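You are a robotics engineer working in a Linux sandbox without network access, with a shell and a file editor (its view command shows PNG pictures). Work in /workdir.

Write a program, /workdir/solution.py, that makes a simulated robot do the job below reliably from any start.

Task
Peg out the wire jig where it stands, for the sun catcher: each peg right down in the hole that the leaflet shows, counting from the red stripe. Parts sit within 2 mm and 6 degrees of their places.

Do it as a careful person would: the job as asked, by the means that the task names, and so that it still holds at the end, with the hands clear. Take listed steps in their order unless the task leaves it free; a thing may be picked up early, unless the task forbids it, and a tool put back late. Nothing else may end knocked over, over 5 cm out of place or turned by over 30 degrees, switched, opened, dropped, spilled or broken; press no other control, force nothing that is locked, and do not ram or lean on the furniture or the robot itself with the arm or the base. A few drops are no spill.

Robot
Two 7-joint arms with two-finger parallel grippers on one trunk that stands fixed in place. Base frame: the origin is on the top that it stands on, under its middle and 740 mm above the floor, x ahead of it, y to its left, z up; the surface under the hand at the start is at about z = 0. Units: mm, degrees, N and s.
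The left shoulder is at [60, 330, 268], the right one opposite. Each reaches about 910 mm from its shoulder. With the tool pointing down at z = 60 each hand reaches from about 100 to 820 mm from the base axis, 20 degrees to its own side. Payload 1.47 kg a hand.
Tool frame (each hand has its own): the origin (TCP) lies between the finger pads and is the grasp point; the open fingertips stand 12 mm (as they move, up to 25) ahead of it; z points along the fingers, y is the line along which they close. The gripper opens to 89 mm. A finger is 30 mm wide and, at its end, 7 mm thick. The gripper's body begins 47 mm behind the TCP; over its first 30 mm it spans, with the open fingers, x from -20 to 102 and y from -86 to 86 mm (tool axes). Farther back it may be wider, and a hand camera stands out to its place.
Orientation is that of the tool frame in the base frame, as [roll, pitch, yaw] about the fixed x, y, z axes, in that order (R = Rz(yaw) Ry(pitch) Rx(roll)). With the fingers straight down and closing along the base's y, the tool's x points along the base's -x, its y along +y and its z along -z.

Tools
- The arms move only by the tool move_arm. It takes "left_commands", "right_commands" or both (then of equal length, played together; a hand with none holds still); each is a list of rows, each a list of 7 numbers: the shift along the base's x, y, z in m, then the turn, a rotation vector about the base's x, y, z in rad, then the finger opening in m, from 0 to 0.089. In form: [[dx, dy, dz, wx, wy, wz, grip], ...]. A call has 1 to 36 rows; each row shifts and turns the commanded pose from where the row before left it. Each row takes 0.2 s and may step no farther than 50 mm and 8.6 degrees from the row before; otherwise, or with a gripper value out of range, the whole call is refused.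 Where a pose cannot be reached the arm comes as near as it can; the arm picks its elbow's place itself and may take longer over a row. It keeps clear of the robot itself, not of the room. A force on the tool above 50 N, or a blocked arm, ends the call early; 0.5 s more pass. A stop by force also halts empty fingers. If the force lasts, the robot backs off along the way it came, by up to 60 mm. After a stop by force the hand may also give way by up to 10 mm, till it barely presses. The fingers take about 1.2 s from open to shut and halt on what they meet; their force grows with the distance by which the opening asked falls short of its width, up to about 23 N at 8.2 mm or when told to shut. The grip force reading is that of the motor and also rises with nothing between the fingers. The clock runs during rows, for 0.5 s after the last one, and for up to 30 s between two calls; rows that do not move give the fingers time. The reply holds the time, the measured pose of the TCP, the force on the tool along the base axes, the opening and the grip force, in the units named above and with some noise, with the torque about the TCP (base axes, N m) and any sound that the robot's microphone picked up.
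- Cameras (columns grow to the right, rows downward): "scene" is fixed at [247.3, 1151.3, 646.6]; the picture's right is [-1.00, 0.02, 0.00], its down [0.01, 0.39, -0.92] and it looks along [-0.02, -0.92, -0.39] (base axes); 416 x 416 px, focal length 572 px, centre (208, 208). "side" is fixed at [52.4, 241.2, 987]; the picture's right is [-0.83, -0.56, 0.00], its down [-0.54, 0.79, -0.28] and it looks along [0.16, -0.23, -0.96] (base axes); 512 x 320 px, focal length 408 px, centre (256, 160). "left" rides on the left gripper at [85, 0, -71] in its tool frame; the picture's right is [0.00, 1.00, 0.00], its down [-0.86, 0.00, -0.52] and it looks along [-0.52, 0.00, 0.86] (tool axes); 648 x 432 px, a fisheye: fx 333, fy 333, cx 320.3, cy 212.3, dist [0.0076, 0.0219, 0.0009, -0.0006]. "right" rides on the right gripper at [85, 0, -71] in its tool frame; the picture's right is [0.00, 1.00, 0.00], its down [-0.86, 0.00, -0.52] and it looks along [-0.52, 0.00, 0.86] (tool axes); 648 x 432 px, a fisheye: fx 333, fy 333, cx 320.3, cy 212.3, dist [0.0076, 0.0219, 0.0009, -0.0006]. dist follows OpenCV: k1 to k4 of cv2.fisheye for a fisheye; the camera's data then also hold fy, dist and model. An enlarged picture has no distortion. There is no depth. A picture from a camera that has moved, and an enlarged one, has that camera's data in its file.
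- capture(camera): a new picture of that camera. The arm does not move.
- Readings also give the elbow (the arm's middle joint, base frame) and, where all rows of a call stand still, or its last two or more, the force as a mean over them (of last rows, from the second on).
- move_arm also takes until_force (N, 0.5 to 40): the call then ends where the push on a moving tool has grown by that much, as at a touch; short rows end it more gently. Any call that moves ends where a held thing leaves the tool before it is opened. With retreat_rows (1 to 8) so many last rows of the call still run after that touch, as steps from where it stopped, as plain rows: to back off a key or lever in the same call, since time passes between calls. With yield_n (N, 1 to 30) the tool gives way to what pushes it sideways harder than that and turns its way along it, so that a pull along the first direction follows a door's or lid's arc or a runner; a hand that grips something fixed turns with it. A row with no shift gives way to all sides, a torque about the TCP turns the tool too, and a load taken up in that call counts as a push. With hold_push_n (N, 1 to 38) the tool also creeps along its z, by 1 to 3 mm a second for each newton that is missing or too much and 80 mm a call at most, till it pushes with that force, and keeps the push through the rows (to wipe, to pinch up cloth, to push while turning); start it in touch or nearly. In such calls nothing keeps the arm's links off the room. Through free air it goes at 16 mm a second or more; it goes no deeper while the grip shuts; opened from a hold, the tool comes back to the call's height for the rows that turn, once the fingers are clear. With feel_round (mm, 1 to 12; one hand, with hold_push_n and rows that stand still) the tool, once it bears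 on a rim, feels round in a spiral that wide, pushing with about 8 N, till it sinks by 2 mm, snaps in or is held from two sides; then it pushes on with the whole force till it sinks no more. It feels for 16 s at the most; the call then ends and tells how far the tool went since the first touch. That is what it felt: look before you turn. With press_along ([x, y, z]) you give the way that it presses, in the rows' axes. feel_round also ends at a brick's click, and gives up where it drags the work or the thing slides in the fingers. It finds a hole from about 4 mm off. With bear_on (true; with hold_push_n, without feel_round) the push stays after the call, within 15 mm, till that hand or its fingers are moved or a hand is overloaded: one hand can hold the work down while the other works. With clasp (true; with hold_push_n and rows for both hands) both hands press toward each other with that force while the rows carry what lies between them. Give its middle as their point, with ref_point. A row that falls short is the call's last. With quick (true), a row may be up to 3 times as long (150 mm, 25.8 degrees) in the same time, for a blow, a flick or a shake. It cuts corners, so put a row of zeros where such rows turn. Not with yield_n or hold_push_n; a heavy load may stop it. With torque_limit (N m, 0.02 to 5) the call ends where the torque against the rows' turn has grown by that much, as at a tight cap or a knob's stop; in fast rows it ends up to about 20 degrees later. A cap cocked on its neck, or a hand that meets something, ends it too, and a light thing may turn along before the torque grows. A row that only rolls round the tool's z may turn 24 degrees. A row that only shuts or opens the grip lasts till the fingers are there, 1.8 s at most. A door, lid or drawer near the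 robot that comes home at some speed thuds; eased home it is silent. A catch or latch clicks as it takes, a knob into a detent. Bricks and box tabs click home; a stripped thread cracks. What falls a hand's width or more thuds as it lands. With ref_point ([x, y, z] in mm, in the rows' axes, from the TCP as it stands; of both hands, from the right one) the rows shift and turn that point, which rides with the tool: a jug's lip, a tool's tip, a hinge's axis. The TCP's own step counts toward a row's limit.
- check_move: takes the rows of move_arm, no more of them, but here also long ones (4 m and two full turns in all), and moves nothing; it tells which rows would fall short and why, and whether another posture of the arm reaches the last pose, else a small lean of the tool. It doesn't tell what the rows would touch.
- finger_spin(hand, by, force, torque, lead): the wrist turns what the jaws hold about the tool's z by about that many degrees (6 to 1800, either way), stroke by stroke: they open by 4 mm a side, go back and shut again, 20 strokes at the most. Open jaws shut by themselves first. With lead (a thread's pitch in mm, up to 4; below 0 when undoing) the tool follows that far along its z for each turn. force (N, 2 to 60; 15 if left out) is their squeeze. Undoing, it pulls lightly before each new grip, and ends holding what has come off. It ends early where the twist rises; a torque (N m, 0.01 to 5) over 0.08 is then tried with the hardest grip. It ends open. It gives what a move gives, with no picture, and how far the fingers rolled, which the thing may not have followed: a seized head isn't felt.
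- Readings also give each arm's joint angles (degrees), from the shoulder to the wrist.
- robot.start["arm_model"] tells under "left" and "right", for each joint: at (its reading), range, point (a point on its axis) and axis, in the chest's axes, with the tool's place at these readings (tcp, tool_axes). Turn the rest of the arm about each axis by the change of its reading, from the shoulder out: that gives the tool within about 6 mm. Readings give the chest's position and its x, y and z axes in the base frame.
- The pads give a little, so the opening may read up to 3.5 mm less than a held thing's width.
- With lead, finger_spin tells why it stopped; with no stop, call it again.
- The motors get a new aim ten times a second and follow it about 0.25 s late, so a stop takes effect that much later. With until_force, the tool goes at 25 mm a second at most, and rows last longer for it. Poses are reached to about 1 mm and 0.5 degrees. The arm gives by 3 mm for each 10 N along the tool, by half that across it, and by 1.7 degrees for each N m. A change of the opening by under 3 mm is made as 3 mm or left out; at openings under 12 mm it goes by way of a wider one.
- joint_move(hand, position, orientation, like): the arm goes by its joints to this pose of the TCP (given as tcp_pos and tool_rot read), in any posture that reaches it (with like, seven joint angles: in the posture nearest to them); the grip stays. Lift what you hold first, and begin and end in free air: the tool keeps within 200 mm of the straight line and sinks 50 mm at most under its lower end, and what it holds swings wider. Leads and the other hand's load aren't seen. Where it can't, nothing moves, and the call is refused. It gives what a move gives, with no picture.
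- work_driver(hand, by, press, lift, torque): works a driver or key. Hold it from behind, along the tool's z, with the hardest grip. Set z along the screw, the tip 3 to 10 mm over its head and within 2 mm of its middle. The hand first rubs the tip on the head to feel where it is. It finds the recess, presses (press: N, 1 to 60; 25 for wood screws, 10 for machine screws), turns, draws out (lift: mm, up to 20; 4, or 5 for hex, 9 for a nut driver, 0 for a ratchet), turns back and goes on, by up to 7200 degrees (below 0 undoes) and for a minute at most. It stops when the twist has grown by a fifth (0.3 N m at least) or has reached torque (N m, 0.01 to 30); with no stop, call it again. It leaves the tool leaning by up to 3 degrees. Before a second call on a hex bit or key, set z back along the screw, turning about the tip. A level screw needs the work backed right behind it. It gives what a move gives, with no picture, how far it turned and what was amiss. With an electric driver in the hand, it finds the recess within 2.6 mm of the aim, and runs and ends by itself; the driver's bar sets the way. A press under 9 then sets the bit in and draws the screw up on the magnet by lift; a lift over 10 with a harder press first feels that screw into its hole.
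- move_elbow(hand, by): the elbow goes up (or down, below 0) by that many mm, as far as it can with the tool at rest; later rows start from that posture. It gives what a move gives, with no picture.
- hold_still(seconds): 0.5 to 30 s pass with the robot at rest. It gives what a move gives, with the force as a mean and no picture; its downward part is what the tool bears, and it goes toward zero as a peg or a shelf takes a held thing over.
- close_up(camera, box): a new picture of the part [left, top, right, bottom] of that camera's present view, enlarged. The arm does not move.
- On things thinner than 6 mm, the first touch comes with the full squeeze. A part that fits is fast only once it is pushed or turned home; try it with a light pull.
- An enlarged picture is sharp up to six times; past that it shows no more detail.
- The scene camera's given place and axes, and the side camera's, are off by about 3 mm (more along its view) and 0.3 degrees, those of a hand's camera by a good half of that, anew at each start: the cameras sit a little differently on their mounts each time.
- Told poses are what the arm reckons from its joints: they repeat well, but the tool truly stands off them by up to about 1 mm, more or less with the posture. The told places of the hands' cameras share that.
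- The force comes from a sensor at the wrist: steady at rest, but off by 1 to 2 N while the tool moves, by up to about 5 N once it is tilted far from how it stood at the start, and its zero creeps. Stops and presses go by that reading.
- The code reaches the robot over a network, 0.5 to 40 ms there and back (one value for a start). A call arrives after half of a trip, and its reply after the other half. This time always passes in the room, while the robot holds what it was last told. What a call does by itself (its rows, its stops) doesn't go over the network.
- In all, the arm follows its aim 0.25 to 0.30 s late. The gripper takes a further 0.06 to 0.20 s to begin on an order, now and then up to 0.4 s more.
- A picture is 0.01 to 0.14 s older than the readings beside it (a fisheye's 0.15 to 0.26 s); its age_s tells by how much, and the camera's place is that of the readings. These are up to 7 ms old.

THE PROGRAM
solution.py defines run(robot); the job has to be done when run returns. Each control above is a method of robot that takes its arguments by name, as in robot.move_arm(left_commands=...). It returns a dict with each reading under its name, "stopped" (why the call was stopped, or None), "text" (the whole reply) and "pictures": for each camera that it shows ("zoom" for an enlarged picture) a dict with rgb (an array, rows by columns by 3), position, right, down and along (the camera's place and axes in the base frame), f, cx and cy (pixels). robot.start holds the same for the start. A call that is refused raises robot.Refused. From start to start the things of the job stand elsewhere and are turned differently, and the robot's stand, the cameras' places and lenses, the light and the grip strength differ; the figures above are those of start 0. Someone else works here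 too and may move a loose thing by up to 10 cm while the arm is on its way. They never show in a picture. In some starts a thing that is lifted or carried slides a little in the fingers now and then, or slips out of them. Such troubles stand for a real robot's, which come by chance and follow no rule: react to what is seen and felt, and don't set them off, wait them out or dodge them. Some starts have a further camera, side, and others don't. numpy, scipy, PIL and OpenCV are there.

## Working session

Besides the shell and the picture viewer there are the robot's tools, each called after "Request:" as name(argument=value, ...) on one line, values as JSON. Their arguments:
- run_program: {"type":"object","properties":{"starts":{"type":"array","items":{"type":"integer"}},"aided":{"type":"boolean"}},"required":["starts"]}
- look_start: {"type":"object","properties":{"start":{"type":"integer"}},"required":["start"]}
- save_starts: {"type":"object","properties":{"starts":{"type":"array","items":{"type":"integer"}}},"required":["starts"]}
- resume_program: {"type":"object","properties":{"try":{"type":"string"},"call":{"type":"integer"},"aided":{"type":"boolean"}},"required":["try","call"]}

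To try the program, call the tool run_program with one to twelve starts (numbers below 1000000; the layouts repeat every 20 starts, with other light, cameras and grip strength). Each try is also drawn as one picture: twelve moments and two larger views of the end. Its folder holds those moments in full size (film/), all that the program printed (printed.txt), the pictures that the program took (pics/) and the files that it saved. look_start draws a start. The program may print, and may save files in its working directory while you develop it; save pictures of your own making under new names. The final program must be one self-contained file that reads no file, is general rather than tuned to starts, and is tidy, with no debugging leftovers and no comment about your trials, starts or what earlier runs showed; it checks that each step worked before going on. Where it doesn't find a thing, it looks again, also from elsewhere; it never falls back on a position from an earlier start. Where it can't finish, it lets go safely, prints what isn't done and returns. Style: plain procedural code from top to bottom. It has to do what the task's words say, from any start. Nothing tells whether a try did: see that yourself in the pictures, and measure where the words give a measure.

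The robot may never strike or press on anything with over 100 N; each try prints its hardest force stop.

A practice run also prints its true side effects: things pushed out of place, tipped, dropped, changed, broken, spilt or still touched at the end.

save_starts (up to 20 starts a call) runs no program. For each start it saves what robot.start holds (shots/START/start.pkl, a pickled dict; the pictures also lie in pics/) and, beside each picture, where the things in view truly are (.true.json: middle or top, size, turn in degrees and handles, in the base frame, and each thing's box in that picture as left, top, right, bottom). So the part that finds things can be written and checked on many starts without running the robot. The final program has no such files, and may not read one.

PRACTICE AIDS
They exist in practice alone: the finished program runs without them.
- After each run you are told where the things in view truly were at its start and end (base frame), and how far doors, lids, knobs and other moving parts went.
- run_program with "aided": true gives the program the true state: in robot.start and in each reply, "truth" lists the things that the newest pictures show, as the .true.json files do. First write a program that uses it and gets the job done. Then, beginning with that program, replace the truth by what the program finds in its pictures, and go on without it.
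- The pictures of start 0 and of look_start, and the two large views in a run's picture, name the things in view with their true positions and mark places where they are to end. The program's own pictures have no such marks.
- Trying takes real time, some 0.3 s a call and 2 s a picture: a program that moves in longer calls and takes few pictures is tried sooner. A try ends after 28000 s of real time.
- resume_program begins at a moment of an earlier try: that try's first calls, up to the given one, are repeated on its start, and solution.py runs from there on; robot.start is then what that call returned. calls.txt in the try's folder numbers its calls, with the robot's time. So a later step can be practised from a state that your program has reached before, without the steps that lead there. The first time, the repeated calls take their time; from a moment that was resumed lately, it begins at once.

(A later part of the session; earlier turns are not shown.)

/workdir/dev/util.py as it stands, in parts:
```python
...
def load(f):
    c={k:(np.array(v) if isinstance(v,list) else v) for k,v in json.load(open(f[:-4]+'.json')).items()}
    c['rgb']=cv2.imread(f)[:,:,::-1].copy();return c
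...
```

```bash
cd /workdir; cat runs/007_start5/calls.txt | tr '\n' ';' | sed 's/ s / /g' | cut -c1-1800; python3 - <<'E'
import pickle
L=pickle.load(open('runs/007_start5/data.pkl','rb'))
print()
for l in L: print(l['tag'],l['hand'],l['pose'][0],l['q'])
for s in range(20):
    st=pickle.load(open(f'shots/{s}/start.pkl','rb'));print(s,st['left_joint angles'],st['left_elbow'],st['right_joint angles'],st['right_elbow'])
E
```

```text
1 2.4 move_arm;2 4.5 joint_move;3 6.1 move_arm;4 7.1 joint_move;5 8.1 hold_still;6 8.1 capture;7 9.4 move_arm;8 10.4 hold_still;9 10.4 capture;10 13.5 joint_move;11 14.5 hold_still;12 14.5 capture;13 17.6 joint_move;14 18.6 hold_still;15 18.6 capture;16 24.0 joint_move;17 24.7 move_arm;18 25.7 hold_still;19 25.7 capture;20 27.6 move_arm;21 28.6 joint_move;22 29.6 hold_still;23 29.6 close_up;24 32.9 move_arm;25 34.4 move_arm;26 35.4 hold_still;27 35.4 close_up;28 37.8 move_arm;29 38.8 hold_still;30 38.8 close_up;31 40.1 move_arm;32 40.9 move_arm;33 41.9 hold_still;34 41.9 close_up;35 42.6 move_arm;36 43.6 hold_still;37 43.6 close_up;38 44.4 move_arm;39 45.1 move_arm;40 46.1 hold_still;41 46.1 close_up;42 46.8 move_arm;43 47.9 hold_still;44 47.9 close_up;45 49.8 move_arm;46 50.5 move_arm;47 51.5 hold_still;48 51.5 close_up;49 53.9 move_arm;50 54.9 hold_still;51 54.9 close_up;52 56.5 move_arm;53 60.7 move_arm;54 63.9 joint_move;55 67.7 move_arm;56 74.3 joint_move;57 75.3 hold_still;58 75.3 capture;59 78.4 joint_move;60 79.4 hold_still;61 79.4 capture;62 82.5 joint_move;63 83.5 hold_still;64 83.5 capture;65 88.9 joint_move;66 90.2 move_arm;67 91.2 hold_still;68 91.2 capture;69 92.8 move_arm;70 93.8 hold_still;71 93.8 close_up;72 95.9 joint_move;73 96.9 hold_still;74 96.9 close_up;75 99.0 move_arm;76 100.0 hold_still;77 100.0 close_up;78 102.1 joint_move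;79 103.1 hold_still;80 103.1 close_up;81 105.7 move_arm;82 106.4 move_arm;83 107.4 hold_still;84 107.4 close_up;85 108.1 move_arm;86 109.2 hold_still;87 109.2 close_up;88 110.1 move_arm;89 111.1 joint_move;90 112.1 hold_still;91 112.1 close_up;92 114.2 joint_move;93 115.2 hold_still;94 115.2 close_up;95 116.1 move_arm;96 121.3 move_arm;97 122.4 joint_move;

lookout right [230.  -40.3 250. ] [58.7, -27.1, 0.7, 139.0, 0.4, 68.1, -120.8]
calib right [179.4 -15.3 149.7] [65.4, -19.8, 3.8, 150.5, 1.5, 49.2, -131.0]
calib right [179.6 -15.  149.8] [65.7, -19.6, 3.5, 150.3, 1.4, 49.4, -11.0]
calib right [179.6 -15.2 149.9] [66.1, -19.7, 3.0, 150.5, 1.4, 49.2, 108.8]
survey right [174.   -5.7 163.4] [68.9, -19.6, 1.7, 148.0, 0.8, 51.7, -126.8]
leaf right [ 282.9 -165.4  220.1] [37.6, -39.3, -1.0, 152.1, -0.6, 67.1, -142.7]
peg right [249.9 201.6 104.6] [55.7, 26.8, 16.7, 103.4, -9.7, 51.2, -133.5]
peg right [249.5 201.4 104.4] [61.8, 26.0, 9.6, 103.8, -5.4, 50.5, -66.4]
peg right [219.7 196.  104.8] [56.6, 24.2, 18.2, 107.7, -9.7, 49.4, -83.8]
peg right [219.7 196.  104.8] [56.6, 24.2, 18.2, 107.7, -9.7, 49.4, -83.8]
peg right [219.7 196.  104.8] [56.6, 24.2, 18.2, 107.7, -9.7, 49.4, -83.8]
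peg right [219.7 196.  104.8] [56.6, 24.2, 18.2, 107.7, -9.7, 49.4, -83.8]
peg right [207.1 158.9 104.8] [29.0, 24.0, 47.5, 116.3, -23.3, 49.4, -124.0]
peg right [207.7 159.4 105. ] [29.2, 23.9, 47.2, 116.4, -22.9, 49.2, -53.9]
calib left [179.8 -14.9 150.2] [68.2, -13.7, 2.6, 145.0, 1.0, 48.9, -130.7]
calib left [180.1 -15.  149.6] [66.9, -13.9, 3.8, 145.3, 1.3, 48.4, -11.1]
calib left [179.6 -15.1 149.6] [71.7, -13.8, -0.7, 145.3, -0.5, 48.5, 110.4]
survey left [134.6 -84.9 250.3] [71.9, -10.0, 7.5, 123.9, 1.3, 66.0, -101.0]
peg left [ 157.7 -159.6  104. ] [70.2, 15.2, 8.8, 119.7, -3.3, 45.5, -137.7]
peg left [ 157.7 -159.7  105.1] [76.2, 14.8, 2.6, 119.9, -1.0, 45.4, -69.4]
peg left [ 236.4 -125.5  105. ] [61.0, 13.1, 8.1, 122.5, -2.7, 44.4, -137.9]
peg left [ 236.  -125.   105.2] [66.5, 12.9, 2.5, 122.6, -0.8, 44.5, -69.3]
peg left [ 137.2 -169.9  105.1] [68.0, 16.4, 13.9, 118.4, -5.6, 45.9, -124.1]
peg left [ 137.2 -169.9  105.1] [68.0, 16.4, 13.9, 118.4, -5.6, 45.9, -124.1]
peg left [ 178.  -123.9  104.4] [75.7, 9.9, -0.4, 126.9, 0.3, 43.3, -140.5]
peg left [ 178.  -124.1  104.9] [73.9, 9.7, 1.5, 127.0, -0.3, 43.1, -69.8]
0 [58.4, -38.3, -45.8, 130.7, -27.0, 79.4, -155.1] [12.0, 480.1, 521.0] [36.7, -6.9, 5.0, 108.8, 0.6, 78.0, -138.6] [71.1, -315.9, 564.9]
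1 [64.0, -34.0, -37.0, 126.3, -19.8, 82.5, -145.3] [32.1, 459.9, 534.0] [113.4, -37.5, -62.2, 105.4, -32.7, 93.7, -125.4] [165.9, -457.9, 515.1]
2 [-35.3, -23.6, 12.5, 127.5, 5.0, 75.7, 154.7] [9.1, 280.0, 557.0] [33.6, 11.8, 9.1, 92.3, -2.0, 76.0, -137.1] [147.9, -262.0, 544.0]
3 [46.3, -27.3, -12.5, 120.5, -5.7, 86.1, -144.5] [6.9, 402.0, 552.0] [62.1, -27.5, -23.8, 120.4, -10.7, 85.1, -138.3] [36.0, -421.8, 550.1]
4 [45.2, -26.0, -11.4, 122.5, -5.1, 82.9, -144.5] [10.0, 395.9, 553.9] [60.9, -18.9, -21.1, 114.1, -6.9, 83.6, -138.4] [52.9, -381.9, 561.1]
5 [-47.7, -9.5, 27.8, 113.5, 4.5, 75.1, 158.7] [76.0, 310.8, 565.1] [42.9, 1.4, 4.4, 100.2, -0.1, 78.5, -132.7] [101.0, -286.9, 559.9]
6 [-33.6, -23.2, 13.0, 118.7, 5.1, 83.8, 157.9] [9.9, 281.9, 556.9] [26.1, 4.8, 11.5, 98.3, -1.0, 77.0, -142.2] [124.0, -287.1, 556.1]
7 [-30.0, -17.7, 5.0, 120.3, 1.6, 77.4, 154.5] [28.1, 306.0, 562.9] [16.1, 15.2, 23.5, 91.3, -6.3, 74.8, -139.4] [172.9, -276.1, 537.9]
8 [-65.4, -16.9, 46.0, 117.6, 12.6, 74.7, 156.0] [73.0, 269.1, 559.0] [36.4, -8.2, 4.5, 113.0, 0.6, 75.1, -139.4] [66.0, -321.0, 565.1]
9 [63.1, -44.8, -34.7, 124.9, -23.7, 94.0, -144.8] [6.9, 500.1, 506.0] [16.4, 13.3, 21.6, 85.1, -4.8, 82.6, -141.9] [165.2, -279.0, 541.9]
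10 [77.9, -28.1, -47.7, 126.2, -21.3, 74.5, -140.3] [76.0, 443.2, 543.0] [13.8, -16.6, 19.0, 112.7, 5.4, 83.1, -148.6] [20.7, -322.0, 562.8]
11 [46.8, -14.1, -8.0, 114.5, -2.1, 79.5, -140.6] [51.2, 350.0, 564.9] [74.8, -36.8, -45.3, 117.2, -25.3, 90.4, -144.4] [58.0, -481.2, 524.9]
12 [-64.5, -31.5, 45.2, 123.6, 22.3, 80.5, 152.4] [41.0, 203.9, 537.1] [28.1, 1.7, 6.3, 110.9, -0.2, 67.4, -145.5] [111.0, -295.9, 559.1]
13 [-29.2, -19.1, 11.1, 127.8, 3.8, 71.0, 160.1] [22.9, 298.1, 562.1] [37.7, -11.7, 1.1, 114.0, 0.2, 77.6, -141.2] [53.1, -334.1, 565.9]
14 [-54.5, -25.0, 18.8, 117.9, 7.9, 86.0, 142.2] [27.9, 256.0, 555.0] [41.1, 17.4, 4.7, 90.8, -1.5, 72.0, -133.9] [160.9, -236.0, 532.0]
15 [-35.1, -24.8, 21.5, 130.6, 9.2, 72.8, 161.9] [7.0, 268.9, 555.0] [28.1, 7.9, 12.0, 94.7, -1.7, 77.5, -139.7] [135.0, -278.0, 551.0]
16 [67.0, 61.0, -110.0, 110.7, 55.8, 96.1, 129.2] [202.0, 120.9, 426.0] [44.0, -14.0, -5.5, 114.1, -1.4, 79.8, -141.2] [49.0, -348.0, 565.0]
17 [46.2, -31.0, -37.2, 135.9, -19.3, 70.8, -160.3] [2.8, 435.0, 541.0] [24.3, 7.4, 15.4, 98.2, -2.2, 74.6, -139.8] [133.9, -281.1, 551.9]
18 [79.2, -26.2, -48.4, 124.8, -20.0, 74.1, -140.3] [80.1, 433.8, 545.9] [76.0, -34.2, -44.6, 124.3, -23.4, 82.3, -139.9] [64.0, -468.9, 530.9]
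19 [73.7, -36.9, -40.7, 119.2, -23.1, 90.4, -141.0] [52.2, 478.0, 526.0] [62.1, -22.6, -22.9, 118.1, -8.6, 83.0, -138.2] [45.9, -398.9, 557.0]
```

View /workdir/runs/007_start5/film.png

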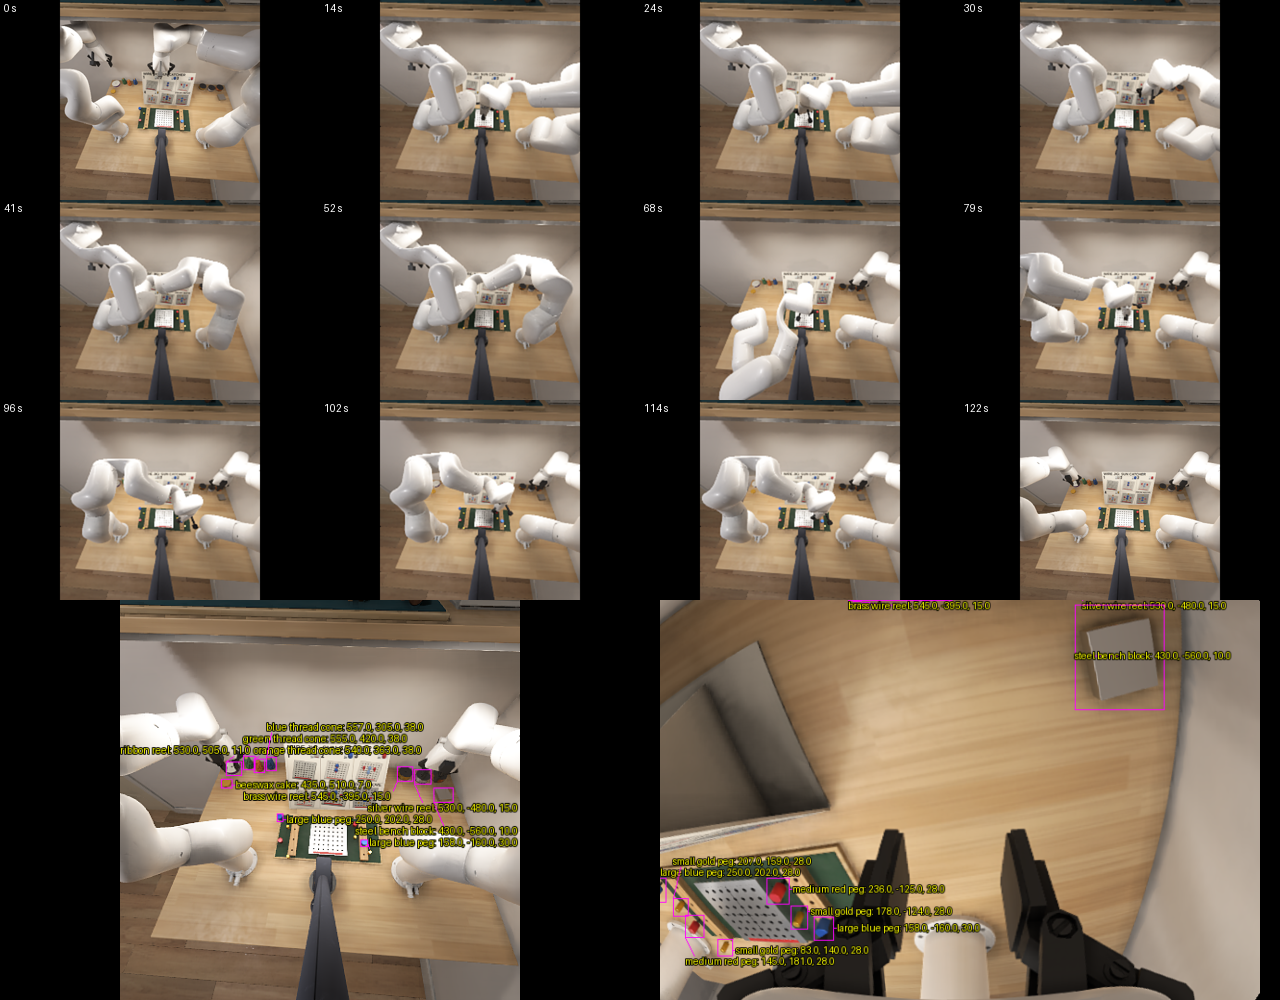

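```bash
cd /workdir && ls -la . dev runs && cat dev/base0.py dev/kin0.py dev/util.py mont.py show.py
```

```text
.:
total 20636
drwxr-xr-x  7 agent agent    4096 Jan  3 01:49 .
drwxr-xr-x 22 root  root     4096 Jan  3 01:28 ..
drwxr-xr-x  2 agent agent    4096 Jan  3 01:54 dev
-rw-r--r--  1 agent agent 4397695 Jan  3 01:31 m_left.png
-rw-r--r--  1 agent agent 4945523 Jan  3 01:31 m_right.png
-rw-r--r--  1 agent agent 4384705 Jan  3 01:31 m_scene.png
-rw-r--r--  1 agent agent 3150231 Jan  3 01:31 m_side.png
-rw-r--r--  1 agent agent     935 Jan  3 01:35 meas.py
-rw-r--r--  1 agent agent     816 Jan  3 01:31 mont.py
-rw-r--r--  1 agent agent    1059 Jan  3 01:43 ortho.py
drwxr-xr-x  2 agent agent    4096 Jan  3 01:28 pics
drwxr-xr-x 18 agent agent    4096 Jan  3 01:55 runs
drwxr-xr-x 22 agent agent    4096 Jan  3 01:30 shots
-rw-r--r--  1 agent agent     274 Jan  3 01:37 show.py
-rw-r--r--  1 agent agent    6549 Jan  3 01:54 solution.py
drwxr-xr-x  3 agent agent    4096 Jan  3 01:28 start0
-rw-r--r--  1 agent agent     709 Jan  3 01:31 summ.py
-rw-r--r--  1 agent agent 2732200 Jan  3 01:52 v.png
-rw-r--r--  1 agent agent 1448407 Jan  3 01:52 v2.png

dev:
total 28
drwxr-xr-x 2 agent agent 4096 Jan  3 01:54 .
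drwxr-xr-x 7 agent agent 4096 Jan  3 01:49 ..
-rw-r--r-- 1 agent agent 1606 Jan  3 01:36 base0.py
-rw-r--r-- 1 agent agent 6549 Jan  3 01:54 collect.py
-rw-r--r-- 1 agent agent 1476 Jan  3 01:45 kin0.py
-rw-r--r-- 1 agent agent  578 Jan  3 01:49 util.py

runs:
total 72
drwxr-xr-x 18 agent agent 4096 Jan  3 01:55 .
drwxr-xr-x  7 agent agent 4096 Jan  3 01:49 ..
drwxr-xr-x  4 agent agent 4096 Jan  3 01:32 002_start0
drwxr-xr-x  4 agent agent 4096 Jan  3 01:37 003_start4
drwxr-xr-x  4 agent agent 4096 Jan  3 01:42 004_start4
drwxr-xr-x  4 agent agent 4096 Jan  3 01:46 005_start4
drwxr-xr-x  4 agent agent 4096 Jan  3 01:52 006_start0
drwxr-xr-x  4 agent agent 4096 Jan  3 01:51 006_start5
drwxr-xr-x  4 agent agent 4096 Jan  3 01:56 007_start1
drwxr-xr-x  4 agent agent 4096 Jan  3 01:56 007_start11
drwxr-xr-x  4 agent agent 4096 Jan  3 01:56 007_start12
drwxr-xr-x  4 agent agent 4096 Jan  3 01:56 007_start14
drwxr-xr-x  4 agent agent 4096 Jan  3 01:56 007_start2
drwxr-xr-x  4 agent agent 4096 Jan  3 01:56 007_start3
drwxr-xr-x  4 agent agent 4096 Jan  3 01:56 007_start5
drwxr-xr-x  4 agent agent 4096 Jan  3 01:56 007_start7
drwxr-xr-x  4 agent agent 4096 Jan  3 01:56 007_start8
drwxr-xr-x  4 agent agent 4096 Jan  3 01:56 007_start9
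import numpy as np, cv2, pickle
from scipy.spatial.transform import Rotation as Rot
np.set_printoptions(precision=2,suppress=True,linewidth=200)
S={}
def keep(r):
    S.update({k:v for k,v in r.items() if k!='pictures'}); return r
def pose(h):
    return np.array(S[h+'_tcp_pos'],float), Rot.from_euler('xyz',S[h+'_tool_rot'],degrees=True).as_matrix()
def frame(z,x):
    z=np.array(z,float);z/=np.linalg.norm(z);x=np.array(x,float);x-=z*(x@z);x/=np.linalg.norm(x)
    return np.column_stack([x,np.cross(z,x),z])
def down(az):
    a=np.radians(az);return frame([0,0,-1],[np.cos(a),np.sin(a),0])
G={'left':89,'right':89}
def rows_to(h,way,step=30,turn=8):
    p,R=pose(h);rows=[]
    for q,Q in way:
        q=p if q is None else np.array(q,float);Q=R if Q is None else Q
        w=Rot.from_matrix(Q@R.T).as_rotvec();d=q-p
        n=int(max(1,np.ceil(np.linalg.norm(d)/step),np.ceil(np.degrees(np.linalg.norm(w))/turn)))
        rows+=[list(d/n/1000)+list(w/n)+[G[h]/1000]]*n;p,R=q,Q
    return rows
def go(robot,h,way,grip=None,step=30,turn=8,still=0,**kw):
    if grip is not None:G[h]=grip
    rows=rows_to(h,way,step,turn)+[[0]*6+[G[h]/1000]]*still
    for i in range(0,len(rows),36):
        r=keep(robot.move_arm(**{h+'_commands':rows[i:i+36]},**kw))
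        if r['stopped']: print('STOP',r['stopped']);break
    return r
def rep(h,tag=''):
    print(tag,h,S[h+'_tcp_pos'],S[h+'_tool_rot'],S[h+'_joint angles'],'F',S[h+'_force'],'w',S[h+'_gripper_width'],S[h+'_gripper_force'])
def chk(robot,h,way):
    t=robot.check_move(**{h+'_commands':rows_to(h,way,200,45)})['text'];print('   chk',h,t);return t
from scipy.optimize import least_squares
def fk(h,q):
    m=S['arm_model'][h];R=np.eye(3);t=np.zeros(3);pts=[]
    for a,p,ax,v in zip(m['at'],m['point'],m['axis'],q):
        p=np.array(p);pts.append(R@p+t);ax=np.array(ax)/np.linalg.norm(ax)
        Q=cv2.Rodrigues(ax*np.radians(v-a))[0];t=t+R@(p-Q@p);R=R@Q
    c=np.array(S['chest position'])
    return R@m['tcp']+t+c,R@np.array(m['tool_axes']).T,np.array(pts)+c
def ik(h,p,R):
    sg=1 if h=='right' else -1;sh=np.array(S['arm_model'][h]['point'][0])
    w=np.array(p)-R[:,2]*200-sh;phi=sg*np.degrees(np.arctan2(w[1],w[0]));az=sg*np.degrees(np.arctan2(R[1,0]+R[1,2]*0,R[0,0]))
    flat=R[2,2]>-0.7
    seed=[phi,-20,165,90,90,-150] if flat else [phi,0,140,0,40,(phi-az+180)%360-180]
    def f(v):
        a,B,_=fk(h,np.insert(v,2,0));return np.r_[a-p,200*Rot.from_matrix(B@R.T).as_rotvec()]
    r=least_squares(f,seed);return np.insert(r.x,2,0),r.cost
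def jm(robot,h,p,R):
    q,c=ik(h,np.array(p,float),R);t0=S['t']
    try:
        r=keep(robot.joint_move(hand=h,position=[float(v) for v in p],orientation=[float(v) for v in Rot.from_matrix(R).as_euler('xyz',degrees=True)],like=[float(v) for v in q]))
        print('jm',h,p,'want',q.round(0),round(c,2),'got',S[h+'_joint angles'],S[h+'_tcp_pos'],'el',S[h+'_elbow'],'dt %.1f'%(S['t']-t0),r['stopped'],[k for k in r if not k.startswith(('left','right','chest','text','truth','pictures','t','stopped'))])
    except robot.Refused as e: print('REFUSED',h,p,q.round(0),e)
import cv2,json,numpy as np,glob,sys
sys.path.insert(0,'/workdir')
from mont import mont
def load(f):
    c={k:(np.array(v) if isinstance(v,list) else v) for k,v in json.load(open(f[:-4]+'.json')).items()}
    c['rgb']=cv2.imread(f)[:,:,::-1].copy();return c
def proj(c,X):
    X=X-c['position'];x,y,z=X@c['right'],X@c['down'],X@c['along']
    if 'dist' in c:
        r=np.hypot(x,y);th=np.arctan2(r,z);k=c['dist'];td=th*(1+k[0]*th**2+k[1]*th**4+k[2]*th**6+k[3]*th**8)
        return c['cx']+c['f']*td*x/r,c['cy']+c['fy']*td*y/r
    return c['cx']+c['f']*x/z,c['cy']+c['f']*y/z
import pickle,numpy as np,cv2,sys
def mont(ims,n,sc=1):
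    h=max(i.shape[0] for i in ims);w=max(i.shape[1] for i in ims)
    r=(len(ims)+n-1)//n
    o=np.zeros((r*h,n*w,3),np.uint8)
    for k,i in enumerate(ims):
        o[k//n*h:k//n*h+i.shape[0],k%n*w:k%n*w+i.shape[1]]=i
    return cv2.resize(o,None,fx=sc,fy=sc,interpolation=cv2.INTER_AREA if sc<1 else cv2.INTER_CUBIC)
if __name__=='__main__':
  for cam in ['scene','right','left','side']:
    ims=[]
    for s in range(20):
        st=pickle.load(open(f'shots/{s}/start.pkl','rb'))
        if cam in st['pictures']:
            im=st['pictures'][cam]['rgb'][:,:,::-1].copy()
            cv2.putText(im,str(s),(5,25),0,0.9,(0,0,255),2)
            ims.append(im)
    cv2.imwrite(f'm_{cam}.png',mont(ims,5 if cam=='scene' else 4,0.9 if cam=='scene' else 0.75))
import cv2,sys,glob
from mont import mont
# usage: show.py cols scale files...
ims=[]
for f in sys.argv[3:]:
    i=cv2.imread(f);cv2.putText(i,f.split('/')[-1][:-4],(5,20),0,0.7,(255,0,255),2);ims.append(i)
cv2.imwrite('v.png',mont(ims,int(sys.argv[1]),float(sys.argv[2])))
```

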